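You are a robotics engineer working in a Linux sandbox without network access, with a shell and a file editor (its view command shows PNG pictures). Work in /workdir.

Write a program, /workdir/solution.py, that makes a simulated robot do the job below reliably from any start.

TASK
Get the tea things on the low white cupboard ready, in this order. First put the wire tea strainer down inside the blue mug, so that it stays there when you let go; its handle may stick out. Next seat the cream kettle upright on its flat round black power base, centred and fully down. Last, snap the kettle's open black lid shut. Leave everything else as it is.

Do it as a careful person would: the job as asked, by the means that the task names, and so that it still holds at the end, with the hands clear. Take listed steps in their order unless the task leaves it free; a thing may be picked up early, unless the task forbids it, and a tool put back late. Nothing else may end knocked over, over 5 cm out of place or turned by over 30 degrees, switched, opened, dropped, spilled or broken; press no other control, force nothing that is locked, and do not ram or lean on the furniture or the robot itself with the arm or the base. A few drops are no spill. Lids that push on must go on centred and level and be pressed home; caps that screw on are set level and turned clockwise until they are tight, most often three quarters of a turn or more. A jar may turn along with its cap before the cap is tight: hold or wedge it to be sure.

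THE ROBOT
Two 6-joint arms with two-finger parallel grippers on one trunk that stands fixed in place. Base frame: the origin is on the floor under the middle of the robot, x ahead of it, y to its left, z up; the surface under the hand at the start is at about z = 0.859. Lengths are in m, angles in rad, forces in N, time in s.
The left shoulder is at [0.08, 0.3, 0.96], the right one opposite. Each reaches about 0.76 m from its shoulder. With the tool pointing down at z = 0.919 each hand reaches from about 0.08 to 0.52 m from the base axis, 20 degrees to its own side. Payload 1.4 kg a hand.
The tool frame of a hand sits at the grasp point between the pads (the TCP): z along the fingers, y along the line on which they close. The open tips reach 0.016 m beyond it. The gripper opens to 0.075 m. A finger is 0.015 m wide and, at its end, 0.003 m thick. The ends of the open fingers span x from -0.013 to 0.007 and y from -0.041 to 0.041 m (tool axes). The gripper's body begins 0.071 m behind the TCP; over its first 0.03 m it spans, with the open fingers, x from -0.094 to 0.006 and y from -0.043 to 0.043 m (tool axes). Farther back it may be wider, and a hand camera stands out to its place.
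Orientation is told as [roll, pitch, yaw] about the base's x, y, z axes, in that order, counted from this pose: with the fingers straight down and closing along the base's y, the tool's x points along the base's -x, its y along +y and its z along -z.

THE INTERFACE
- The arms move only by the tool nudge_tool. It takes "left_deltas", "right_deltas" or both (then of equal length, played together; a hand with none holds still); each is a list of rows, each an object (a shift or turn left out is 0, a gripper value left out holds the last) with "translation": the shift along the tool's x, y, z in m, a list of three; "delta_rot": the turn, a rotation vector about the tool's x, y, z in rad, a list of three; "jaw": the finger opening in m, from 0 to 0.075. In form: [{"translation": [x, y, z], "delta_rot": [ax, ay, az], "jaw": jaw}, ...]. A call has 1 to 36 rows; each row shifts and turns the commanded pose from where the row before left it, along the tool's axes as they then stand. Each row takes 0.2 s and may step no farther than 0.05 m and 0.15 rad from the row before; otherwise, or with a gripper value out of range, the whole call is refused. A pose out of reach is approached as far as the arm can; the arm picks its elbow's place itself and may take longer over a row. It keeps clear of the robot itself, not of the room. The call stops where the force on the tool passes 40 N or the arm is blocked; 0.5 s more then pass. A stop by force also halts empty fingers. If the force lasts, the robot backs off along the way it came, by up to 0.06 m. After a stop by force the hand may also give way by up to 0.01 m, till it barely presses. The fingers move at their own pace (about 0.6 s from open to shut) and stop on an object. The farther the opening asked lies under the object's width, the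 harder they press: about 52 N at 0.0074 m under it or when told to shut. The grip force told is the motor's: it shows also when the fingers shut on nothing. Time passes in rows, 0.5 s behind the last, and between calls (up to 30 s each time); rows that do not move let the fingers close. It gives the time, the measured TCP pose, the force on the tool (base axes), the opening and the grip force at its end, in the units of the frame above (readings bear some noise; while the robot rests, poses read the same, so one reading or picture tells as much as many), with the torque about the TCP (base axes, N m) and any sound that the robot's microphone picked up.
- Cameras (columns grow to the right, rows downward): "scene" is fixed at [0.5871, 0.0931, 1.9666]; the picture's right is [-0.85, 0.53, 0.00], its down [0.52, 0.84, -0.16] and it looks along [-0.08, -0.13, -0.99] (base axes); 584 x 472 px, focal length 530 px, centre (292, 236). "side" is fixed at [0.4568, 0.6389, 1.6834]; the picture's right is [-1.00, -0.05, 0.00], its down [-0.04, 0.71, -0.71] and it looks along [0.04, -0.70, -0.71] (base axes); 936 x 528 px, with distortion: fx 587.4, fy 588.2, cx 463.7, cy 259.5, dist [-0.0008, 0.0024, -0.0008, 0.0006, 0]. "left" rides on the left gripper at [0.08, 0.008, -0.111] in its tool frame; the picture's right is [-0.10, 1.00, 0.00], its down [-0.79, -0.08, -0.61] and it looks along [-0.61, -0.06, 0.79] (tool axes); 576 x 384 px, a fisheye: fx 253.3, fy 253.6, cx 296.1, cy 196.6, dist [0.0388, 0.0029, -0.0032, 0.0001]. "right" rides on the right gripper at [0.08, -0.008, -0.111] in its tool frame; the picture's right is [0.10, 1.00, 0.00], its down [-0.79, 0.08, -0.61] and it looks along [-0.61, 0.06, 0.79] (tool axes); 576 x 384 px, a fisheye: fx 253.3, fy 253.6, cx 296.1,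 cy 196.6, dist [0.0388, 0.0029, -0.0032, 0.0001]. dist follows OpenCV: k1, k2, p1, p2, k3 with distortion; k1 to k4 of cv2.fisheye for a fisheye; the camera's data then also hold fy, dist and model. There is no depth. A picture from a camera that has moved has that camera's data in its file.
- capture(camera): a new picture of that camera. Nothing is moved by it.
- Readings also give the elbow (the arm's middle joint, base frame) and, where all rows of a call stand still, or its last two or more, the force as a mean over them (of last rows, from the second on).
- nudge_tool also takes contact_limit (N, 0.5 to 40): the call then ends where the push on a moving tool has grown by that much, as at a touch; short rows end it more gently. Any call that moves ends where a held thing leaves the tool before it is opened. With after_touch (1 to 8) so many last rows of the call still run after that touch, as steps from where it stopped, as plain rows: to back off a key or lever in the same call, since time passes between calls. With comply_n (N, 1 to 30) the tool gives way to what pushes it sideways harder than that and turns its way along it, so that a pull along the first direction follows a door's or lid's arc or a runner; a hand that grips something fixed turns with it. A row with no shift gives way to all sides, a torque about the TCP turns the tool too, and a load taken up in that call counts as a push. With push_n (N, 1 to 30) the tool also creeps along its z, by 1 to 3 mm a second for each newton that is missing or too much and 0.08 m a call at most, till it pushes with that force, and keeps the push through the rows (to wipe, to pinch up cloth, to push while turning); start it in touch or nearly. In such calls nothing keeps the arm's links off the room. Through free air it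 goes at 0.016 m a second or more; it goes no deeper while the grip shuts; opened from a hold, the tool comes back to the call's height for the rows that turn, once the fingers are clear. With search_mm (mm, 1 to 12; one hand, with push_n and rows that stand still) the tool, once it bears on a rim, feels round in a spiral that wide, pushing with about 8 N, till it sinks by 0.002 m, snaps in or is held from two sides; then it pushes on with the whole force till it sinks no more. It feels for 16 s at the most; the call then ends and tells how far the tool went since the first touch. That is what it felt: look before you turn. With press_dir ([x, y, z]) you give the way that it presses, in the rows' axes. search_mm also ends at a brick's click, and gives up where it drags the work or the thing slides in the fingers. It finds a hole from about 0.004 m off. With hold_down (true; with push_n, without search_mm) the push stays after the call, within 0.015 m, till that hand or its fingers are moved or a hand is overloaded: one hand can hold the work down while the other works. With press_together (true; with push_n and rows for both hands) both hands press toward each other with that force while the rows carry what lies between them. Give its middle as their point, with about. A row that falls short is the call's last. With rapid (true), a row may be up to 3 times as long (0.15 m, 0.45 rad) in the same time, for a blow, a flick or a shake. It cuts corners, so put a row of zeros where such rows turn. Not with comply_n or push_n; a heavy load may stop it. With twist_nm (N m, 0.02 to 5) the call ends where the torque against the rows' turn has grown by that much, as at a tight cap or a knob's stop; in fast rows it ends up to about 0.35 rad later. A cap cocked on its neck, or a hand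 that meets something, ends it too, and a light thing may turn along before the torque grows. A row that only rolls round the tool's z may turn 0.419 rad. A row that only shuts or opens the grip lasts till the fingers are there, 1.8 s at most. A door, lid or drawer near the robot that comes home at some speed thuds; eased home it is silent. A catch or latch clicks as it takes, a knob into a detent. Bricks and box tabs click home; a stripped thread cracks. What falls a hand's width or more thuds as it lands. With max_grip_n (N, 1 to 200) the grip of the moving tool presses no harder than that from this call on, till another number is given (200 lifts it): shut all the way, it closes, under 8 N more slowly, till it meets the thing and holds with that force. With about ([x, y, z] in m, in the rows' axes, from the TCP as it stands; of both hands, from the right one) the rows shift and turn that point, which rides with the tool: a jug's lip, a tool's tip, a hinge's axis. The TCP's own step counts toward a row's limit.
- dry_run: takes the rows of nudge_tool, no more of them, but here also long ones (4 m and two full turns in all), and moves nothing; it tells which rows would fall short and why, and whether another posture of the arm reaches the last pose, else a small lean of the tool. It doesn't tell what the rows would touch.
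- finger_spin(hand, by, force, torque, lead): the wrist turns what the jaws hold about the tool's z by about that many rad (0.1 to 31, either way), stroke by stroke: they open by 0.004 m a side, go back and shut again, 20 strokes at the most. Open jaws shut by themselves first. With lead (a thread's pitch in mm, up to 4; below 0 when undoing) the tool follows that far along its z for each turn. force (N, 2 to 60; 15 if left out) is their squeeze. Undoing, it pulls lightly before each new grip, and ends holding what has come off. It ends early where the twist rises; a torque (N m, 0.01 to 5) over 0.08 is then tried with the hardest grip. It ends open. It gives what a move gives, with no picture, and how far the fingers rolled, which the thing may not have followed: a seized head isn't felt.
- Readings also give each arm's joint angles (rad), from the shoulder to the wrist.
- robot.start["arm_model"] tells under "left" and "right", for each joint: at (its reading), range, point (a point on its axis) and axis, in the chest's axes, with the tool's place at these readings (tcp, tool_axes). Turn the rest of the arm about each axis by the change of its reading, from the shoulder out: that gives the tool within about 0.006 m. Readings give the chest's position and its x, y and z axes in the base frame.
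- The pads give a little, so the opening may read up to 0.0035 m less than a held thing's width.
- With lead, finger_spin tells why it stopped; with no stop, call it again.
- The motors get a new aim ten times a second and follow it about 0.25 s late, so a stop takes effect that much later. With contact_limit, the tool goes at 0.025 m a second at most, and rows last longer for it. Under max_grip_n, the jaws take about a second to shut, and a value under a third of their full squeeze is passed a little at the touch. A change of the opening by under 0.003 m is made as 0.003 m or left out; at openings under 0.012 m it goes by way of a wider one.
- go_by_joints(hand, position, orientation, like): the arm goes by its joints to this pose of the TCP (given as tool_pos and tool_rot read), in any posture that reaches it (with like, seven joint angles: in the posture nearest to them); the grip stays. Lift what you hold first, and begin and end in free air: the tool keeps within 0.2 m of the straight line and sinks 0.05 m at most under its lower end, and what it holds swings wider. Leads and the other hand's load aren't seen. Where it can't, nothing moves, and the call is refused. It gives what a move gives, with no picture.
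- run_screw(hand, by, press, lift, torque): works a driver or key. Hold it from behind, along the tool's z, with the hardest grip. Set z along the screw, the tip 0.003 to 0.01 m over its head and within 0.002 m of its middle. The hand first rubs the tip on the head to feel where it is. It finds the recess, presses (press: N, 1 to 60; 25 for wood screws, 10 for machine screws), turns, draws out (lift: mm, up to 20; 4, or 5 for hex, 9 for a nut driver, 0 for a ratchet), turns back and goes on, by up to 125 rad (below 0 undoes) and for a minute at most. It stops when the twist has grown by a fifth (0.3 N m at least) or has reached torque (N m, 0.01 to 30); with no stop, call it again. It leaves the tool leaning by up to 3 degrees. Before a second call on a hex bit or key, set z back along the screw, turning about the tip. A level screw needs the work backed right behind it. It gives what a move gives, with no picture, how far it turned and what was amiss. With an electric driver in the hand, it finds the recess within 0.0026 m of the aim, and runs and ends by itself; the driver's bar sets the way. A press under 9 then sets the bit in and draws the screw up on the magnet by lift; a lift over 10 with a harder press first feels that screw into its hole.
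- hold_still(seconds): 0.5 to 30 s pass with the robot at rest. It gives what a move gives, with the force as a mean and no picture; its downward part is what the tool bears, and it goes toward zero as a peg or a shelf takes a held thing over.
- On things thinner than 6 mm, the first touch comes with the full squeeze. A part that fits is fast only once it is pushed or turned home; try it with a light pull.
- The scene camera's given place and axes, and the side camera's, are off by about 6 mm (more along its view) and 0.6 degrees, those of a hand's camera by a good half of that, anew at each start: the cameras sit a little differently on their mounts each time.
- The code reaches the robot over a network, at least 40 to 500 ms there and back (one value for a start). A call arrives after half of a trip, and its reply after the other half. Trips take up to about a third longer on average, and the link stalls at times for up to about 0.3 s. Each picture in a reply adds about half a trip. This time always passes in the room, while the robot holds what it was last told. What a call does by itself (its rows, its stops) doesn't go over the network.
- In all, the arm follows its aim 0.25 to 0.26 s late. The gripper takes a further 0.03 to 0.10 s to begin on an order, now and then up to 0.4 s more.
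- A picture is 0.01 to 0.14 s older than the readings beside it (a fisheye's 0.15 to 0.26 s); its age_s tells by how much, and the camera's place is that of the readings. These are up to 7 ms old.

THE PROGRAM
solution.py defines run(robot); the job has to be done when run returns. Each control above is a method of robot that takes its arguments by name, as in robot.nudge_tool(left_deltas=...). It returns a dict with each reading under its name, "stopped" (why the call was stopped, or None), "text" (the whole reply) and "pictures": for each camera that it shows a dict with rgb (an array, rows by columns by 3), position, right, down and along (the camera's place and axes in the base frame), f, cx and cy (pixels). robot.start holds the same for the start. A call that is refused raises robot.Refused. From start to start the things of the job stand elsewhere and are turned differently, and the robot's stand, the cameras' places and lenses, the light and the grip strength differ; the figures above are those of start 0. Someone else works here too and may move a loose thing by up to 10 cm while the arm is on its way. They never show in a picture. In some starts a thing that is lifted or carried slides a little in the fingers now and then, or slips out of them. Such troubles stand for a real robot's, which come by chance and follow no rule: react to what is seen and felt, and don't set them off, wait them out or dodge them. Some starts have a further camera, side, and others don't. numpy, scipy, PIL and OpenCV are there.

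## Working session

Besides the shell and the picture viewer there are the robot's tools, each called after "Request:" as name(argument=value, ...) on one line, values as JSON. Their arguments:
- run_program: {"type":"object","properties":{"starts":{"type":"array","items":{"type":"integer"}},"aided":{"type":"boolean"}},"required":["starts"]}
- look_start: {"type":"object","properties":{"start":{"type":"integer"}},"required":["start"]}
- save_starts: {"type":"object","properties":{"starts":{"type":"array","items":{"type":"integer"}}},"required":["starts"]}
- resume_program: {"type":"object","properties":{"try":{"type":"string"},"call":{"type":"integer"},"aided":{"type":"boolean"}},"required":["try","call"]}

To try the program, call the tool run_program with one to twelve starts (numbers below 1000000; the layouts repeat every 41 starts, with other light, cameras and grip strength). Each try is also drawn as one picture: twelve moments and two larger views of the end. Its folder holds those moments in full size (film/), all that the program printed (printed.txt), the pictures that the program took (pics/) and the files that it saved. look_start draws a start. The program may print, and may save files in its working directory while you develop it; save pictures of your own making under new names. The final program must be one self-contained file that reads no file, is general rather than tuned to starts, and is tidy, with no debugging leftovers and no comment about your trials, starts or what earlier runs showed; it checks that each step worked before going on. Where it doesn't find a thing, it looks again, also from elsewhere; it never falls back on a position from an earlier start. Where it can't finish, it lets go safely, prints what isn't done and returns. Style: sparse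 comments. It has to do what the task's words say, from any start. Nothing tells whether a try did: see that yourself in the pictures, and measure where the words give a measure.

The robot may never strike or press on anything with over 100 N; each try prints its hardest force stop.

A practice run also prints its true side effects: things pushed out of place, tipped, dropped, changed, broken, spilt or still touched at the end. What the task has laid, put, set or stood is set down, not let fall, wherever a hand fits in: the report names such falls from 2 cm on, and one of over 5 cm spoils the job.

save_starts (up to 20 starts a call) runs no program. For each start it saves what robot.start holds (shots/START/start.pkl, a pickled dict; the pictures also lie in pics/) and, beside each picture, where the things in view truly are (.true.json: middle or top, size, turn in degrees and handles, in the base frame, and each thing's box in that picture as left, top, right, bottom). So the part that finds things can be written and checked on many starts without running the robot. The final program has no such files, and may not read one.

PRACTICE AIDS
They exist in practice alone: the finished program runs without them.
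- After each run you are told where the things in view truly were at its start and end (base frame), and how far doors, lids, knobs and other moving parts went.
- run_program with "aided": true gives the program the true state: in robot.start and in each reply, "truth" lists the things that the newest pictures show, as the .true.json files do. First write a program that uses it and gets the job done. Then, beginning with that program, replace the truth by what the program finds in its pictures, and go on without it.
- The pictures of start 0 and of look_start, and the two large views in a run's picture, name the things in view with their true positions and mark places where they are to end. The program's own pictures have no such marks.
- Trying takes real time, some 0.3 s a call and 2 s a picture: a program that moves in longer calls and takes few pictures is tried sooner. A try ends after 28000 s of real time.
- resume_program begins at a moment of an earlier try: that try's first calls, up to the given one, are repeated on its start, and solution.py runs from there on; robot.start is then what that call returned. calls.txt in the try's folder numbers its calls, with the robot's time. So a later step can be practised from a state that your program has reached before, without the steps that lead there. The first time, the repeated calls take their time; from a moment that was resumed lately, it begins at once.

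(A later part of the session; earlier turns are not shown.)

```bash
cd /workdir && cat src/d_picture.py src/f_body.py src/g_look.py
```

```text
# ---------------------------------------------------------------- pictures


class Picture:
    TURNS = 16

    def __init__(self, data):
        self.data = data
        self.fisheye = data.get("model") == "fisheye"
        axes = np.stack([data["right"], data["down"], data["along"]], 1)
        self.pose = pose(data["position"], Rotation.from_matrix(axes).as_matrix())
        rgb = data["rgb"].astype(np.float32)
        self.height, self.width = rgb.shape[:2]
        grey, soft = cv2.GaussianBlur(rgb.mean(2), (0, 0), 0.7), cv2.GaussianBlur(rgb, (0, 0), 0.9)
        self.grey = grey + 12
        self.light = np.log(self.grey)
        self.blue = (soft[..., 2] - soft[..., 0]) / (soft.mean(2) + 12)
        self.free = np.zeros(grey.shape, np.uint8)
        self.free[4:-4, 4:-4] = 1
        if self.fisheye:
            rows, columns = np.indices(grey.shape)
            self.free[np.hypot(columns - data["cx"], rows - data["cy"]) > 1.1 * data["f"]] = 0
        lit = (grey > np.percentile(grey, 45)) & (self.free > 0)
        grain = [1.48 * np.median(np.abs(a[:, 2:] - a[:, :-2])[lit[:, 1:-1]]) for a in (self.light, self.blue)]
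        self.scales = (max(0.2, 8 * grain[0]), max(0.12, 8 * grain[1]), max(0.035, 4 * grain[1]), max(0.05, 5 * grain[0]),
                       max(0.07, 5 * grain[0]))
        self.bright = np.percentile(self.light[self.free > 0], 85)
        self.maps = {}

    def pixels(self, points):
        d = self.data
        x, y, z = np.moveaxis(points, -1, 0)
        if self.fisheye:
            r = np.hypot(x, y) + 1e-9
            a = np.minimum(np.arctan2(r, z), 1.6)
            k = d["dist"]
            m = a * (1 + a**2 * (k[0] + a**2 * (k[1] + a**2 * (k[2] + a**2 * k[3])))) / r
        else:
            m = 1 / np.maximum(z, 1e-3)
        return np.stack([d["cx"] - 0.5 + d["f"] * x * m, d["cy"] - 0.5 + d.get("fy", d["f"]) * y * m], -1)

    def cell(self, uv):
        return (np.clip(np.rint(uv[..., 1]), 0, self.height - 1).astype(int),
                np.clip(np.rint(uv[..., 0]), 0, self.width - 1).astype(int))

    def cover(self, points, margin):
        """Leave out of account what lies behind the hull of these points."""
        mask = np.zeros_like(self.free)
        points = np.vstack([(points + p) / 2 for p in points])
        cv2.fillConvexPoly(mask, cv2.convexHull(self.pixels(points).astype(np.int32)), 1)
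        self.free &= 1 - cv2.dilate(mask, np.ones((2 * margin + 1,) * 2, np.uint8))

    def cover_balls(self, centres, radii):
        for centre, radius in zip(centres, radii):
            if centre[2] > 2 * radius:
                size = self.data["f"] * radius / (np.linalg.norm(centre) if self.fisheye else centre[2])
                cv2.circle(self.free, tuple(int(v) for v in self.pixels(centre)), int(size + 2), 0, -1)

    def dark_share(self, points):
        cells = self.cell(self.pixels(points))
        return np.mean(self.light[cells] < self.bright - 0.55)

    def mesh(self):
        """How far the picture is speckled in all directions, as wire mesh is."""
        if "mesh" not in self.maps:
            fine = np.clip((self.grey - cv2.GaussianBlur(self.grey, (0, 0), 1.5)) / np.exp(self.bright), -0.04, 0.04)
            speckle = np.sqrt(np.maximum(cv2.cornerMinEigenVal(fine, 3, 3), 0))
            speckle = cv2.medianBlur(np.minimum(4000 * speckle, 255).astype(np.uint8), 9)
            plain = np.median(speckle[(self.light > self.bright - 0.3) & (self.free > 0)])
            self.maps["mesh"] = np.float32(np.clip((speckle - plain - 8.0) / 20, 0, 1))
        return self.maps["mesh"]

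    def mesh_share(self, points):
        return self.mesh()[self.cell(self.pixels(points))].mean(-1)

    def project(self, T, table):
        """Pixels of an outline and its outward normals there."""
        points, axes = place(T, table[:, :3]), np.swapaxes(T[..., :3, :3], -1, -2)
        uv = self.pixels(points)
        normal = unit(self.pixels(points + 1e-3 * table[:, 3:6] @ axes) - uv)[..., ::-1] * [-1, 1]
        out = self.pixels(points + 1e-3 * table[:, 6:9] @ axes) - uv
        return uv, normal * np.where((normal * out).sum(-1) < 0, -1, 1)[..., None]

    def strength(self, kind, sample):
        """Edge strength, 1 for a clear edge; sample(layer, k) reads a layer k pixels outward."""
        if kind == WIRE:
            a, b = sample(self.light, 1.8), sample(self.light, -1.8)
            value = np.abs(a + b - 2 * sample(self.light, 0)) - np.abs(a - b)
        elif kind in (DARK, STEP):
            value = 2 * (sample(self.grey, 1) - sample(self.grey, -1)) / (sample(self.grey, 2.5) + sample(self.grey, -2.5))
            value = value if kind == DARK else np.abs(value)
        else:
            value = (sample(self.blue, 1) - sample(self.blue, -1)) * (-1 if kind == BLUE else 1)
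        if self.fisheye and kind in (WIRE, STEP):
            value = value * (np.minimum(sample(self.mesh(), 5), sample(self.mesh(), -5)) < 0.3)
        return value / self.scales[kind]

    def edge_map(self, kind, spread):
        """For each direction, the strongest edge within about spread pixels."""
        if (kind, spread) not in self.maps:
            if spread:
                disc = cv2.getStructuringElement(cv2.MORPH_ELLIPSE, (2 * spread + 1,) * 2)
                stack = [cv2.GaussianBlur(cv2.dilate(m, disc), (0, 0), 0.6 * spread) for m in self.edge_map(kind, 0)]
            else:
                stack = []
                for dx, dy, _ in heading(np.arange(self.TURNS) * 2 * np.pi / self.TURNS):
                    def sample(layer, k, along=0.0):
                        M = np.float32([[1, 0, along * dy - k * dx], [0, 1, -along * dx - k * dy]])
                        return cv2.warpAffine(layer, M, (self.width, self.height), borderMode=cv2.BORDER_REPLICATE)
                    value = self.strength(kind, sample)
                    value = np.minimum(sample(value, 0, 1.5), sample(value, 0, -1.5))
                    stack.append((np.clip(1.25 * value - 0.25, 0, 1) * 255 * self.free).astype(np.uint8))
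            self.maps[kind, spread] = np.array(stack)
        return self.maps[kind, spread]

    def support(self, T, table, spread, unseen=0.25):
        """Mean edge strength along the outline for each of many poses in the camera's frame."""
        totals = []
        for batch in np.array_split(T, max(1, len(T) * len(table) // 200000)):
            uv, normal = self.project(batch, table)
            way = np.rint(np.arctan2(normal[..., 1], normal[..., 0]) * self.TURNS / (2 * np.pi)).astype(int) % self.TURNS
            rows, columns = self.cell(uv)
            value = np.zeros(way.shape)
            for kind in np.unique(table[:, 9]).astype(int):
                m = table[:, 9] == kind
                value[:, m] = self.edge_map(kind, spread)[way[:, m], rows[:, m], columns[:, m]] / 255
            totals.append(np.where(self.free[rows, columns], value, unseen).mean(1))
        return np.concatenate(totals)

    def nearest_edges(self, uv, normal, kinds, reach):
        """Offset along each normal to the best edge within about reach pixels, and its clearness."""
        steps = np.arange(-reach - 1, reach + 1.01, 0.5)
        value = np.zeros((len(uv), len(steps)))
        for kind in np.unique(kinds).astype(int):
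            m = kinds == kind

            def sample(layer, k):
                at = uv[m, None] + normal[m, None] * (steps + k)[:, None]
                return cv2.remap(layer, at.astype(np.float32), None, cv2.INTER_LINEAR, borderMode=cv2.BORDER_REPLICATE)
            value[m] = self.strength(kind, sample)
        peak = (value[:, 1:-1] >= value[:, 2:]) & (value[:, 1:-1] > value[:, :-2])
        merit = peak * np.sqrt(np.maximum(value[:, 1:-1], 0)) * np.exp(-0.5 * (steps[1:-1] / reach) ** 2)
        i, n = merit.argmax(1) + 1, np.arange(len(uv))
        left, top, right = value[n, i - 1], value[n, i], value[n, i + 1]
        offset = steps[i] + 0.25 * np.clip((right - left) / np.maximum(2 * top - left - right, 1e-6), -1, 1)
        return offset, np.clip(1.5 * top - 0.45, 0, 1) * (merit.max(1) > 0)


# ---------------------------------------------------------------- moving

STIFFNESS = np.array([80.0, 80.0, 80.0, 10.0, 10.0, 10.0])
SLACK = np.array([0.0025, 0.007, 0.006, 0.005, 0.005, 0.005])
SLACK_PER_NEWTON = np.array([0.0001, 0.0011, 0.0005, 0.0007, 0.0, 0.0])
FLEX_PER_NEWTON = np.array([0.0, 0.0004, 0.0007, 0.0009, 0.0, 0.0])  # The readings don't show this.
HOME = {hand: pose([0.3, 0.42 * side, 1.12], tool_axes(0.3 * side, 0.9)) for hand, side in SIDE.items()}


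class Trouble(Exception):
    pass


class Lost(Trouble):
    """Something isn't as expected, and a new look may put that right."""


def other(hand):
    return "left" if hand == "right" else "right"


def sag(hand, q, point):
    """How far each joint gives for a newton that hangs at a point of the tool."""
    heights = spot(forward(hand, q[..., None, :] + 1e-4 * np.eye(7, 6))[0], point)[..., 2]
    return (heights[..., :6] - heights[..., 6:]) / 1e-4 / STIFFNESS


class Arms:
    """Moves the arms to true poses, allowing for the offsets, the sag and the friction of the joints."""

    def __init__(self, robot):
        self.robot, self.sight, self.room = robot, Sight(), Room()
        self.rng = np.random.default_rng(1)
        self.aim = {hand: read_pose(robot.start, hand) for hand in SIDE}
        self.way = {hand: np.zeros(6) for hand in SIDE}
        self.load = dict.fromkeys(SIDE)
        self.clicks = 0
        self.take(robot.start)

    def take(self, reply):
        self.reply = reply
        self.clicks += "heard: click" in reply.get("text", "")
        self.sight.read(reply)

    def tool(self, hand):
        return self.sight.tool(hand)

    def lag(self, hand):
        return inverse(hand, self.aim[hand])[0] - self.sight.joints[hand]

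    def command(self, hand, q):
        """Sets the joints' aim outright. Unlike rows, this allows the wide lag of a loaded arm."""
        T = forward(hand, np.clip(q, Q_LOW + 0.005, Q_HIGH - 0.005))[0]
        angles = Rotation.from_matrix(T[:3, :3] @ FINGERS_DOWN).as_euler("xyz")
        self.take(self.robot.go_by_joints(hand=hand, position=T[:3, 3].tolist(), orientation=angles.tolist(),
                                          like=list(self.reply[hand + "_joint angles"])))
        self.aim[hand], self.way[hand] = T, np.zeros(6)
        return self.reply["stopped"]

    def follow(self, hand, postures, jaw=None, step=0.03, angle=0.1, **options):
        """Goes through the postures; tells why it stopped early, if it did."""
        sight = self.sight
        before = q = sight.joints[hand]
        way = self.way[hand]
        lag = np.clip(self.lag(hand) - SLACK * way, -0.03, 0.03)
        aims = []
        for wanted in postures - sight.value[hand + " joints"]:
            way = np.where(np.abs(wanted - q) > 7e-4, np.sign(wanted - q), way)
            aims.append(np.clip(wanted + lag + SLACK * way, Q_LOW, Q_HIGH))
            q = wanted
        poses, path = forward(hand, np.array(aims))[0], [self.aim[hand]]
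        for i, T in enumerate(poses):
            if i + 1 == len(poses) or len(between(path[-1], poses[i + 1], step, angle)) > 1:
                path += list(between(path[-1], T, step, angle))
        rows = rows_along(path[0], path[1:])
        if jaw is not None:
            rows[0]["jaw"] = jaw
        for i in range(0, len(rows), 36):
            self.take(self.robot.nudge_tool(**{hand + "_deltas": rows[i:i + 36]}, **options))
            stopped = self.reply["stopped"] or ("out of reach" in self.reply["text"] and "out of reach")
            if stopped:
                self.command(hand, sight.joints[hand])
                return stopped
        stuck = (np.abs(sight.joints[hand] - before) < 4e-4) & (np.abs(q - before) > 7e-4)
        self.aim[hand], self.way[hand] = path[-1], np.where(stuck, 0.4 * way, way)
        return None

    def slide(self, hand, *poses, step=0.015, angle=0.06, **options):
        poses = [self.tool(hand), *poses]
        postures, margin = inverse(hand, np.concatenate([between(A, B, 0.01, 0.05) for A, B in zip(poses, poses[1:])]))
        if margin.min() < -0.1:
            raise Lost(f"the {hand} hand can't go straight to {poses[-1][:3, 3].round(3)}")
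        return self.follow(hand, postures, step=step, angle=angle, **options)

    def settle(self, hand, T, within=0.001, point=(0, 0, 0), tries=4):
        """Goes until a point that rides with the tool is where the pose T puts it; tells how far it is off."""
        for attempt in range(tries + 1):
            now = self.tool(hand)
            miss = np.linalg.norm(spot(now, point) - spot(T, point))
            there = miss < within and np.linalg.norm(pose_change(now, T)[3:]) < 0.01 + 4 * within
            if there or attempt == tries or self.slide(hand, T):
                return miss

    def grip(self, hand, jaw, **options):
        self.take(self.robot.nudge_tool(**{hand + "_deltas": [{"jaw": jaw}]}, **options))
        return self.sight.jaw[hand]

    def furnish(self, hand):
        """Brings the room up to date for moves of this hand."""
        sight, room = self.sight, self.room
        room.things = {name: sight.where(name) for name in THINGS if name in sight.value and sight.holder.get(name) != hand}
        if "blender" in room.things:
            room.front, room.wall = room.things["blender"][0, 3] + np.array([CUPBOARD_FRONT, CUPBOARD_BACK])
        room.bars = []
        return room

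    def ease(self, hand, poses, jaw, room_wanted=0.02, **contacts):
        """For many tool poses: 1 with room to spare round the arm and in its joints, 0 with none."""
        q, margin = inverse(hand, poses)
        offset = self.sight.value[hand + " joints"]
        margin = np.minimum(margin + 0.05, np.minimum(q - offset - Q_LOW, Q_HIGH - q + offset).min(-1))
        result = np.minimum(np.minimum(margin / 0.2, (q[..., 2] - offset[2] - Q_LOW[2]) / 0.4), 1)
        reached = result > 0
        gap = self.room.clearance(hand, q[reached], jaw, **contacts)
        result[reached] = np.minimum(result[reached], gap / room_wanted)
        return result

    def least_ease(self, merit, hand, stages, *limits, **contacts):
        """Lowers each merit to the ease of its poses at these later stages."""
        for poses in stages:
            merit[merit > 0] = np.minimum(merit[merit > 0], self.ease(hand, poses[merit > 0], *limits, **contacts))
        return merit

    def travel(self, hand, T, jaw=None, want=0.03, step=0.04, angle=0.13):
        room, width = self.furnish(hand), max(self.sight.jaw[hand], jaw or 0)
        tool, (shoulder, elbow, knuckle, wrist, _) = forward(other(hand), self.sight.posture(other(hand)))
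        room.bars = [(shoulder, elbow, 0.05), (elbow, knuckle, 0.05), (wrist, tool[:3, 3], 0.1)]
        goal, margin = inverse(hand, T)
        for room_wanted in (want, 0.5 * want) if margin > -0.05 else ():
            path = find_way(lambda q: room.clearance(hand, q, width, self.load[hand]),
                            self.sight.posture(hand), goal, self.rng, room_wanted)
            if path is not None:
                stopped = self.follow(hand, path, jaw, step, angle)
                if stopped:
                    raise Lost(f"the {hand} hand was stopped: {stopped}")
                return
        raise Lost(f"no free way for the {hand} hand")

    def go_home(self, hand):
        if np.linalg.norm(pose_change(self.tool(hand), HOME[hand])[:3]) > 0.04:
            self.travel(hand, HOME[hand])
# ---------------------------------------------------------------- looking

FOUND = {"kettle": 0.42, "mug": 0.38, "base": 0.42, "strainer": 0.55, "blender": 0.33}
LOOKOUTS = (("right", pose([0.33, -0.2, 1.1], tool_axes(0.0, 1.1))), ("left", pose([0.33, 0.22, 1.1], tool_axes(-0.3, 1.1))))


class Watcher(Arms):
    def __init__(self, robot):
        super().__init__(robot)
        self.verdict, self.last = {}, {}
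        self.doubted, self.handled, self.watched = set(THINGS), set(), set(THINGS)
        self.fitted = dict.fromkeys(SIDE, np.zeros(6))

    def picture(self, camera):
        sight = self.sight
        if camera in SIDE:
            self.take(self.robot.hold_still(seconds=0.5))
            # The joints' offsets change with the posture.
            change = np.abs(sight.joints[camera] - self.fitted[camera]).max()
            sight.loosen(camera + " joints", min(change, 1.0) * np.array([0.004, 0.01, 0.012, 0.015, 0.012, 0.012]))
            self.fitted[camera] = sight.joints[camera]
        picture = Picture(self.robot.capture(camera=camera)["pictures"][camera])
        sight.prepare(camera, picture)
        self.last[camera] = picture
        return picture

    def take_in(self, camera, picture):
        """Fits what is known to a picture. What isn't where it was is marked as doubted."""
        sight = self.sight
        for name in THINGS:
            if name not in sight.holder:
                sight.loosen(name, [0.0005, 0.0005, 0, 0, 0, 0.003])
        before, names, widened = sight.state(), [name for name in THINGS if name in self.watched - self.doubted], set()
        while True:
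            self.verdict = sight.update(camera, picture, names, "kettle" in self.handled)
            odd = set()
            for name, (good, share) in self.verdict.items():
                least = 0.72 if name == "kettle" and sight.holder.get(name) == camera else AGREES[name]
                if good < (least + 0.1 * (name not in widened)) * np.interp(share, [0.08, 0.3], [0, 1]):
                    odd.add(name)
            if not odd:
                return
            names = [name for name in names if name not in odd & widened]
            self.doubted |= {name for name in odd & widened if sight.holder.get(name, camera) == camera}
            widened |= odd
            sight.restore(before)
            for name in widened.intersection(names):
                sight.loosen(name, [0.008, 0.008, 0.008, 0.05, 0.2, 0.05] if name in sight.holder else DOUBT[name])

    def look(self, camera, *needed):
        self.take_in(camera, self.picture(camera))
        for name in needed:
            if name in self.doubted:
                raise Lost(f"the {name} isn't where it was")

    def vantage(self, hand, near, *names):
        """A free pose close to near from which the hand's camera sees these things well."""
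        sight, picture = self.sight, self.last.get(hand) or self.picture(hand)
        self.furnish(hand)
        poses, best = sight.now(hand, picture), (-9.0, near)
        for width in (1.0, 0.5, 0.25):
            d = self.rng.normal(size=(400, 6)) * self.rng.uniform(0.3, 1.3, (400, 1)) * width
            draws = pose(best[1][:3, 3] + 0.08 * d[:, :3], best[1][:3, :3] @ turn(0.45 * d[:, 3:]))
            for T in draws[self.ease(hand, draws, sight.jaw[hand], 0.03, load=self.load[hand]) > 0.8][:60]:
                move = T @ np.linalg.inv(poses[hand])
                there = {name: move @ P if name == "camera" or sight.holder.get(name) == hand else P for name, P in poses.items()}
                merit = min(2 * min(sight.in_view(picture, there, name)[1], 0.85)
                            - np.linalg.norm((there["camera"] - there[name])[:3, 3]) for name in names)
                merit -= 0.25 * np.linalg.norm(inverse(hand, T)[0] - inverse(hand, near)[0])
                best = max(best, (merit, T), key=lambda b: b[0])
        return best[1]

    def seek(self, camera, strictness=1.0):
        """Searches a new picture for all that is doubted."""
        sight, picture = self.sight, self.picture(camera)
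        self.take_in(camera, picture)
        for name in ("kettle", "blender", "base", "mug", "strainer"):
            if name not in self.doubted & self.watched or name in sight.holder:
                continue
            doubt = np.array(DOUBT[name])
            if name in self.handled:
                merit, T = (sight.search_kettle if name == "kettle" else sight.search_strainer)(camera, picture)
                doubt = np.maximum(doubt, [0, 0, 0.003, 0.04 if name == "kettle" else 0.1, 0.04, 0])
            else:
                merit, T = sight.search(camera, picture, name, lambda T: T @ LYING if name == "strainer" else T)
            if merit > strictness * FOUND[name] + 0.1 * (name == "strainer" and camera in SIDE):
                sight.put(name, T, doubt)
                self.doubted.discard(name)
        self.take_in(camera, picture)

    def find(self, *needed):
        """Makes sure of these things: from above, then with the arms out of the way, then from nearer by."""
        for attempt in range(3 + len(LOOKOUTS)):
            if not self.doubted.intersection(needed):
                return
            camera = "scene"
            if attempt == 1:
                for hand in SIDE:
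                    if self.load[hand] is None:
                        self.go_home(hand)
            elif 2 <= attempt < 2 + len(LOOKOUTS):
                camera, lookout = LOOKOUTS[attempt - 2]
                if self.load[camera] is not None:
                    continue
                self.travel(camera, lookout)
            self.seek(camera, 1.0 if attempt < 2 + len(LOOKOUTS) else 0.8)
            if camera in SIDE:
                self.go_home(camera)
        if self.doubted.intersection(needed):
            raise Lost(f"can't find the {' or the '.join(self.doubted.intersection(needed))}")
```

```bash
cd /workdir && cat src/e_sight.py
```

```text
# ---------------------------------------------------------------- where everything is

THINGS = ("kettle", "mug", "base", "strainer", "blender")
BLOCKS = ("scene", "left joints", "right joints", "left mount", "right mount", "wobble") + THINGS
BLOCK = {name: slice(6 * i, 6 * i + 6) for i, name in enumerate(BLOCKS)}
DOUBT = {"scene": [0.005, 0.005, 0.009, 0.008, 0.008, 0.008],
         "joints": [0.012, 0.03, 0.04, 0.045, 0.03, 0.05],
         "mount": [0.003, 0.003, 0.005, 0.005, 0.005, 0.005],
         "wobble": [0.0012, 0.0012, 0.0012, 0.004, 0.004, 0.004],
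         "kettle": [0.008, 0.008, 0.0004, 0.002, 0.002, 0.08],
         "mug": [0.008, 0.008, 0.0004, 0.002, 0.002, 0.2],
         "base": [0.008, 0.008, 0.0005, 0.003, 0.003, 0.001],
         "strainer": [0.008, 0.008, 0.002, 0.04, 0.02, 0.08],
         "blender": [0.012, 0.012, 0.0004, 0.002, 0.002, 0.004]}
AGREES = {"kettle": 0.42, "mug": 0.28, "base": 0.5, "strainer": 0.5, "blender": 0.45}
LYING = pose([0, 0, 0.033], turn(-0.235 * Y_AXIS))
LIES = [LYING, pose([0, 0, 0.003], turn(np.pi * X_AXIS))]
LIES += [pose([0, 0, 0.0335], turn(-0.185 * Y_AXIS) @ turn(roll * X_AXIS)) for roll in (1.3, -1.3)]
PROPPED = [pose(0.089 * np.sin(lean) * UP, turn(lean * axis)) for lean in (0.12, 0.24) for axis in circle(1, 0, 8)[0]]
BOWL = circle(0.017, -0.017, 8)[0]
ALL_ROUND = np.arange(-np.pi, np.pi, 0.05)
SEARCH_X, SEARCH_Y = (0.28, 0.86), (-0.56, 0.46)


def small_pose(v):
    return pose(v[..., :3], turn(v[..., 3:]))


def pose_change(A, B):
    D = np.linalg.inv(A) @ B
    return np.concatenate([D[..., :3, 3], turn_of(D[..., :3, :3])], -1)


def yaw_of(T):
    return np.arctan2(T[1, 0], T[0, 0])


def tilt_of(T):
    return np.arccos(np.clip(T[2, 2], -1, 1))


def strainer_in_mug(M, yaw, tilt, side):
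    """Poses of the strainer, bowl down, just over the mug's floor; the handle leans along yaw."""
    c, s, side = np.cos(tilt)[..., None], np.sin(tilt)[..., None], np.asarray(side)[..., None]
    x, z = -UP * c - heading(yaw) * s, (UP * s - heading(yaw) * c) * side
    position = M[:3, 3] + UP * (MUG_FLOOR + 0.002 + 0.046 * c) - 0.002 * side * heading(yaw)
    return pose(position, np.stack([x, np.cross(z, x), z], -1))


def strainer_on_rim(M, yaw, tilt):
    """Poses of a strainer that has caught on the mug's rim."""
    c, s = np.cos(tilt)[..., None], np.sin(tilt)[..., None]
    x, z = -UP * c - heading(yaw) * s, UP * s - heading(yaw) * c
    rim = M[:3, 3] + UP * (MUG_HEIGHT + 0.002) + 0.036 * heading(yaw)
    return pose(rim + x * np.maximum(0.072 / s - 0.047, 0.034), np.stack([x, np.cross(z, x), z], -1))


def kettle_at_rest(flat, base):
    """How a kettle rests at these places: on the cupboard, on the base, or leaning off its rim."""
    away = (flat - base)[..., :3, 3] * [1, 1, 0]
    d = np.linalg.norm(away, axis=-1, keepdims=True)
    lean = np.arcsin(0.023 / np.maximum(d - 0.0115, 0.05)) * (d > 0.085) * (d < 0.166)
    height = np.where(d > 0.085, 0.078 * np.sin(lean), np.where(d < 0.007, SEAT, 0.021))
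    return pose(flat[..., :3, 3] + UP * height, turn(np.cross(UP, unit(away)) * lean) @ flat[..., :3, :3])


class Sight:
    """One Kalman filter over the cameras' mounts, the joints' offsets and the poses of the things."""

    def __init__(self):
        self.rng = np.random.default_rng(0)
        self.value = {name: np.zeros(6) if "joints" in name else np.eye(4) for name in BLOCKS if name not in THINGS}
        self.cov = np.diag(np.concatenate([DOUBT[name.split()[-1]] for name in BLOCKS]) ** 2)
        self.holder = {}
        self.joints, self.jaw = {}, {}
        self.lid = LID_OPEN

    def read(self, reply):
        for hand in SIDE:
            self.joints[hand] = inverse(hand, read_pose(reply, hand))[0]
            self.jaw[hand] = reply[hand + "_gripper_width"]

    def posture(self, hand):
        return self.joints[hand] + self.value[hand + " joints"]

    def tool(self, hand):
        return forward(hand, self.posture(hand))[0]

    def where(self, name):
        return self.tool(self.holder[name]) @ self.value[name] if name in self.holder else self.value[name]

    def loosen(self, name, doubt, pivot=(0, 0, 0)):
        link = np.eye(6)
        link[:3, 3:] = np.cross(pivot, np.eye(3)).T
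        self.cov[BLOCK[name], BLOCK[name]] += link @ np.diag(np.square(doubt)) @ link.T

    def put(self, name, T, doubt=None, holder=None):
        self.value[name] = T
        self.holder.pop(name, None)
        if holder:
            self.holder[name] = holder
        self.cov[BLOCK[name]], self.cov[:, BLOCK[name]] = 0, 0
        self.loosen(name, DOUBT[name] if doubt is None else doubt)

    def hand_over(self, name, holder, doubt):
        """From now on the thing rides with that hand, or with none."""
        T = self.where(name)
        self.put(name, np.linalg.inv(self.tool(holder)) @ T if holder else T, doubt, holder)

    def forget(self, name):
        self.value.pop(name, None)
        self.holder.pop(name, None)

    def state(self):
        return dict(self.value), self.cov.copy()

    def restore(self, state):
        self.value, self.cov = dict(state[0]), state[1].copy()

    def frames(self, camera, picture, x):
        """Poses of the camera, the tools and the things for changes x of the state."""
        def block(name):
            return self.value[name] @ small_pose(x[..., BLOCK[name]])

        poses = {h: forward(h, self.posture(h) + x[..., BLOCK[h + " joints"]])[0] for h in SIDE}
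        if camera in SIDE:
            poses[camera] = poses[camera] @ block("wobble")
            poses["camera"] = poses[camera] @ picture.pose @ block(camera + " mount")
        else:
            poses["camera"] = picture.pose @ block("scene")
        for name in THINGS:
            if name in self.value:
                poses[name] = poses[self.holder[name]] @ block(name) if name in self.holder else block(name)
        return poses

    def now(self, camera, picture):
        return self.frames(camera, picture, np.zeros(len(self.cov)))

    def prepare(self, camera, picture):
        """Ties a hand's picture to its tool and masks the robot."""
        if camera in SIDE:
            picture.pose = np.linalg.inv(forward(camera, self.joints[camera])[0]) @ picture.pose
        poses = self.now(camera, picture)
        seen_from = np.linalg.inv(poses["camera"])
        for hand in SIDE:
            if hand == camera:
                for hull in gripper_hulls(self.jaw[hand]):
                    picture.cover(place(seen_from @ poses[hand], hull), 4)
            else:
                centres, radii = robot_balls(hand, self.posture(hand), self.jaw[hand])
                picture.cover_balls(place(seen_from, centres), radii + 0.002)

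    def unhidden(self, picture, poses, points, name):
        """Which points on a thing the camera sees."""
        eye = poses["camera"][:3, 3]
        keep = picture.free[picture.cell(picture.pixels(place(np.linalg.inv(poses["camera"]), points)))] > 0
        far = np.linalg.norm(eye - points, axis=1, keepdims=True)
        rays = points[:, None] + ((eye - points) / far)[:, None] * np.minimum(np.arange(0.012, 0.42, 0.011), far)[..., None]
        for part in ("kettle", "kettle handle", "kettle lid", "mug", "blender") + ("strainer",) * ("strainer" in self.holder):
            owner = part.split()[0]
            if owner not in poses or (part == "kettle lid" and self.lid < 1) or (owner == name != "kettle"):
                continue
            gap = from_part(part, (rays - poses[owner][:3, 3]) @ poses[owner][:3, :3]).min(1)
            keep &= gap > (-0.007 if owner == name else 0.001)
        if name == "strainer" and name not in self.holder and "blender" in poses:
            # The cupboard's front edge looks like a wire.
            behind = eye[0] + (points[:, 0] - eye[0]) * (eye[2] - TABLE) / np.maximum(eye[2] - points[:, 2], 1e-3)
            keep &= np.abs(behind - poses["blender"][0, 3] - CUPBOARD_FRONT) > 0.006
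        return keep

    def in_view(self, picture, poses, name):
        """The part of a thing's outline that nothing hides, and what share of it that is."""
        T = poses[name]
        on_base = "base" in poses and np.linalg.norm((T - poses["base"])[:2, 3]) < 0.012
        table = outline(name, spot(np.linalg.inv(T), poses["camera"][:3, 3]), self.lid, on_base)
        keep = self.unhidden(picture, poses, place(T, table[:, :3]), name)
        return table[keep], keep.mean()

    def agreement(self, picture, poses, name):
        """Share of the visible outline that lies on edges, and the share that is visible."""
        table, share = self.in_view(picture, poses, name)
        if len(table) < 8:
            return 0.0, 0.0
        uv, normal = picture.project(np.linalg.inv(poses["camera"]) @ poses[name], table)
        offset, clear = picture.nearest_edges(uv, normal, table[:, 9], 2)
        return float(np.mean(clear * (np.abs(offset) < (1.8 if picture.fisheye else 1.2)))), share

    def rough_fit(self, camera, picture, names):
        """The change of state that brings the outlines near to the edges, by sampling."""
        poses = self.now(camera, picture)
        tables = {name: self.in_view(picture, poses, name)[0] for name in names}
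        tables = {name: table[::1 + len(table) // 70] for name, table in tables.items() if len(table) >= 8}
        values, vectors = np.linalg.eigh(self.cov)
        root = vectors * np.sqrt(np.maximum(values, 0))
        best = np.zeros((1, len(root)))
        for width, spread, count in ((1.2, 6, 1500), (0.5, 4, 900), (0.25, 2, 700), (0.12, 1, 500)) if tables else ():
            draws = best[self.rng.integers(len(best), size=count)] + width * self.rng.normal(size=(count, len(root))) @ root.T
            draws = np.vstack([best, draws, np.zeros(len(root))])
            poses = self.frames(camera, picture, draws)
            seen_from = np.linalg.inv(poses["camera"])
            merit = sum(len(t) * picture.support(seen_from @ poses[name], t, spread) for name, t in tables.items())
            best = draws[np.argsort(-merit)[:8]]
        return best[0]

    def fit(self, camera, picture, names, x):
        """Iterated Kalman update from the change x; gives the new change and covariance."""
        n = len(x)
        prior = np.linalg.inv(self.cov + 1e-12 * np.eye(n))
        information = prior
        for reach in (5, 4, 3, 3, 2, 2) if picture.fisheye else (3, 3, 2, 2, 1.5):
            probes = self.frames(camera, picture, x + 1e-5 * np.vstack([np.zeros(n), np.eye(n)]))
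            poses = {name: T[0] for name, T in probes.items()}
            information, pull = prior.copy(), -prior @ x
            for name in names:
                table = self.in_view(picture, poses, name)[0]
                if len(table) < 8:
                    continue
                seen = np.linalg.inv(probes["camera"]) @ probes[name]
                link = pose_change(seen[0], seen[1:]).T / 1e-5
                uv, normal = picture.project(seen[0], table)
                offset, clear = picture.nearest_edges(uv, normal, table[:, 9], reach)
                weight = clear / (1 + (2.5 * offset / reach) ** 2)
                nudged = picture.pixels(place(seen[0] @ small_pose(1e-5 * np.eye(6)), table[:, :3]))
                J = ((nudged - uv) * normal).sum(-1).T / 1e-5
                H = J.T @ (J * weight[:, None])
                # The shapes are known to about half a millimetre, however many points agree.
                trust = np.linalg.inv(np.eye(6) + H @ np.diag(np.square([4e-4] * 3 + [3e-3] * 3)))
                information += link.T @ trust @ H @ link
                pull += link.T @ trust @ J.T @ (weight * offset)
            x = x + np.linalg.solve(information, pull)
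        cov = np.linalg.inv(information)
        return x, (cov + cov.T) / 2

    def best_fit(self, camera, picture, names):
        """Merit, change of state, covariance and verdict of the best of a few fits."""
        fits, tries = [], 4 if self.holder.get("strainer") == camera else 1
        for start in [np.zeros(len(self.cov))] + [self.rough_fit(camera, picture, names) for _ in range(tries)]:
            x, cov = self.fit(camera, picture, names, start)
            poses = self.frames(camera, picture, x)
            verdict = {name: self.agreement(picture, poses, name) for name in names}
            surprise = x @ np.linalg.solve(self.cov + 1e-12 * np.eye(len(x)), x)
            merit = sum((good - AGREES[name]) * share for name, (good, share) in verdict.items())
            fits.append((merit - 0.002 * surprise, x, cov, verdict))
        return max(fits, key=lambda f: f[0])

    def update(self, camera, picture, names, lid_may_drop=False):
        """Takes in a picture; tells for each thing how well it agrees and how much of it is in view."""
        names = [name for name in names if name in self.value]
        best = self.best_fit(camera, picture, names)
        if lid_may_drop and "kettle" in names and best[3]["kettle"][0] < 0.72:
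            lid, self.lid = self.lid, LID_AJAR if self.lid > 0.5 else LID_OPEN
            flipped = self.best_fit(camera, picture, names)
            if flipped[3]["kettle"][0] > max(best[3]["kettle"][0] + 0.1, 0.55):
                best = flipped
            else:
                self.lid = lid
        _, x, self.cov, verdict = best
        self.apply(x)
        return verdict

    def apply(self, x):
        for name in self.value:
            change = x[BLOCK[name]]
            self.value[name] = self.value[name] + change if "joints" in name else self.value[name] @ small_pose(change)
        self.put("wobble", np.eye(4))

    def lid_is_up(self, camera, picture):
        poses = self.now(camera, picture)
        K = np.linalg.inv(poses["camera"]) @ poses["kettle"]
        return picture.support(K[None], lid_outline(np.linalg.inv(K)[:3, 3], LID_OPEN), 1, 0.5)[0] > 0.5

    def bowl_merit(self, picture, poses, S):
        """The strainer's bowl has to show as mesh, all the more edge-on, and to lie on a free spot of the cupboard."""
        mesh = picture.mesh_share(place(np.linalg.inv(poses["camera"]) @ S, BOWL))
        free = S[..., 0, 3] > poses["blender"][0, 3] + CUPBOARD_FRONT if "blender" in poses else True
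        for name in {"kettle", "mug", "blender"}.intersection(poses):
            free &= from_part(name, spot(np.linalg.inv(poses[name]) @ S, BOWL.mean(0))) > 0.005
        return free * np.where(np.abs(S[..., 2, 2]) > 0.7, 0.4 + 0.7 * mesh, mesh)

    def merit(self, picture, poses, name, T):
        table, share = self.in_view(picture, {**poses, name: T}, name)
        if len(table) < 8:
            return 0.25
        seen = np.linalg.inv(poses["camera"]) @ T
        good = (self.agreement(picture, {**poses, name: T}, name)[0] + picture.support(seen[None], table, 2)[0]) / 2
        if name == "base" or (name == "blender" and not picture.fisheye):
            good *= 0.4 + 0.6 * picture.dark_share(place(seen, circle(0.05, SEAT if name == "base" else 0.356)[0]))
        if name == "strainer":
            good *= self.bowl_merit(picture, poses, T)
        return good * share + 0.25 * (1 - share)

    def polish(self, picture, poses, name, lie, flat, spin):
        """Shifts and turns a thing on the cupboard until its outline lies best."""
        seen_from = np.linalg.inv(poses["camera"])
        for width, spread in ((1.0, 2), (0.4, 1), (0.15, 1)):
            table = self.in_view(picture, {**poses, name: lie(flat)}, name)[0]
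            if len(table) < 8:
                break
            d = self.rng.normal(size=(200, 3)) * width * [0.005, 0.005, spin]
            draws = pose(flat[:3, 3] + d * [1, 1, 0], turn(d[:, 2:] * UP) @ flat[:3, :3])
            flat = draws[picture.support(seen_from @ lie(draws), table, spread).argmax()]
        return lie(flat)

    def find_mug_handle(self, picture, poses, T):
        eye, seen_from = poses["camera"][:3, 3], np.linalg.inv(poses["camera"])
        draws = T @ pose(np.zeros(3), turn(ALL_ROUND[:, None] * UP))
        merits = []
        for draw in draws:
            table = mug_handle_outline(spot(np.linalg.inv(draw), eye))
            merits.append(len(table) and len(table) * (picture.support((seen_from @ draw)[None], table, 1, 0.35)[0] - 0.35))
        return draws[np.argmax(merits)]

    def search(self, camera, picture, name, lie):
        """Merit and pose of the best place for a thing; lie turns places on the cupboard into its poses."""
        poses = self.now(camera, picture)
        seen_from, eye = np.linalg.inv(poses["camera"]), poses["camera"][:3, 3]
        turns = [0.0] if name in ("base", "blender") else np.arange(-np.pi, np.pi, np.pi / (6 if name == "mug" else 18))
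        step, cell = 0.008, 0.2 if len(turns) > 1 else 0.064
        found = []
        for x0 in np.arange(*SEARCH_X, cell):
            for y0 in np.arange(*SEARCH_Y, cell):
                grid = np.mgrid[x0:min(x0 + cell, SEARCH_X[1]):step, y0:min(y0 + cell, SEARCH_Y[1]):step, 0:1].reshape(3, -1).T
                for yaw in turns:
                    flats = shifted(standing(0, 0, yaw), grid)
                    table = outline(name, spot(np.linalg.inv(lie(standing(*grid.mean(0)[:2], yaw))), eye), self.lid)
                    if name == "blender":
                        table = table[table[:, 9] == DARK]
                    merit = picture.support(seen_from @ lie(flats), table[::1 + len(table) // 45], 3)
                    if name == "strainer":
                        merit *= self.bowl_merit(picture, poses, lie(flats))
                    found.append((merit.max(), flats[merit.argmax()]))
        found.sort(key=lambda f: -f[0])
        best, tried = (0.0, None), []
        for _, flat in found:
            if any(np.abs(pose_change(flat, other) / ([0.03] * 3 + [0.5] * 3)).max() < 1 for other in tried):
                continue
            tried.append(flat)
            T = self.polish(picture, poses, name, lie, flat, 0.09 * (len(turns) > 1))
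            best = max(best, (self.merit(picture, poses, name, T), T), key=lambda b: b[0])
            if len(tried) >= 10:
                break
        if name == "mug" and best[1] is not None:
            T = self.find_mug_handle(picture, poses, best[1])
            best = self.merit(picture, poses, name, T), T
        return best

    def search_kettle(self, camera, picture):
        """As search, for a kettle that may stand on its base and whose lid may have dropped."""
        found = []
        for self.lid in (LID_OPEN, LID_AJAR):
            found.append((*self.search(camera, picture, "kettle", lambda T: kettle_at_rest(T, self.value["base"])), self.lid))
        merit, T, self.lid = max(found, key=lambda f: f[0])
        return merit, T

    def match_handle(self, views, draws):
        """Merit and pose of the strainer, near one of the draws, whose two wires show best in all these pictures."""
        handle = np.vstack(strainer_outline(UP)[1:])
        cameras = [(picture, np.linalg.inv(self.now(camera, picture)["camera"])) for camera, picture in views.items()]
        for spread, width in ((3, 1.0), (2, 0.6), (1, 0.3), (1, 0.0)):
            merits = np.array([picture.support(seen_from @ draws, handle[(handle[:, 0] < -0.05) & (side * handle[:, 1] > 0)], spread)
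                               for picture, seen_from in cameras for side in (1, -1)])
            merits = np.exp(np.log(merits + 0.02).mean(0))
            best = draws[np.argsort(-merits)[:12]]
            steps = width * self.rng.normal(size=(720, 6)) * [0.003, 0.002, 0.002, 0.15, 0.025, 0.025]
            draws = np.vstack([best, np.repeat(best, 60, 0) @ small_pose(steps)])
        return merits.max(), best[0]

    def search_strainer(self, camera, picture):
        """As search, for a strainer that may lie any way up."""
        return max((self.search(camera, picture, "strainer", lambda T: T @ lie) for lie in LIES), key=lambda f: f[0])

    def choose_lie(self, camera, picture, eye, name, lies, doubt=None):
        """From eye, far above, a thing looks the same in all these lies; a near view tells which it is."""
        T, fits = self.value[name], []
        for lie in lies:
            x, y, _ = T[:3, 3] + (eye - T[:3, 3]) * (TABLE + lie[2, 3] - T[2, 3]) / (eye[2] - T[2, 3])
            self.put(name, standing(x, y, yaw_of(T)) @ lie, doubt)
            fits.append((self.best_fit(camera, picture, THINGS)[0], self.value[name]))
        self.put(name, max(fits, key=lambda f: f[0])[1], doubt)

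    def mesh_in_mouth(self, camera, picture):
        """The share of the mug's mouth that shows the mesh's speckle; nan if the mouth is hidden."""
        poses = self.now(camera, picture)
        mouth = place(poses["mug"], np.vstack([circle(r, 0.09, int(3000 * r))[0] for r in np.arange(0.004, 0.029, 0.003)]))
        mouth = mouth[self.unhidden(picture, poses, mouth, "mug")]
        return picture.mesh_share(place(np.linalg.inv(poses["camera"]), mouth)) if len(mouth) >= 150 else np.nan

    def cord_across_base(self, picture):
        """Whether an even ridge of light or shade runs across the base's dish in the view from above."""
        poses = self.now("scene", picture)
        grid = np.stack(np.meshgrid(*[np.arange(-100, 100)] * 2, [25]), -1).reshape(-1, 3) / 1000
        points, seen = place(poses["base"], grid), np.hypot(grid[:, 0], grid[:, 1]) < 0.068
        seen[seen] = self.unhidden(picture, poses, points[seen], "base")
        uv = picture.pixels(place(np.linalg.inv(poses["camera"]), points)).reshape(200, 200, 2)
        dish = cv2.remap(picture.light, uv.astype(np.float32), None, cv2.INTER_LINEAR)
        angle, offset, shift, bend = (v[:, None] for v in combinations(np.arange(0, np.pi, 0.06), np.arange(-45, 46, 1.5),
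                                                                       [-20, 0, 20], [-0.007, 0, 0.007]))
        along = np.linspace(-28, 28, 24)

        def read(layer, aside):
            at = np.complex64((shift + along + 1j * (offset + aside + bend * along**2)) * np.exp(1j * angle) + 100 + 100j)
            return cv2.remap(layer, at.real.copy(), at.imag.copy(), cv2.INTER_LINEAR)

        ridge = read(dish, 5) + read(dish, -5) - 2 * read(dish, 0)
        ridge = ridge[read(np.float32(seen).reshape(200, 200), 0).min(1) > 0.99]
        return bool(np.any(np.abs(ridge.mean(1)) > 1.55 * (ridge.std(1) + 0.06)))
```

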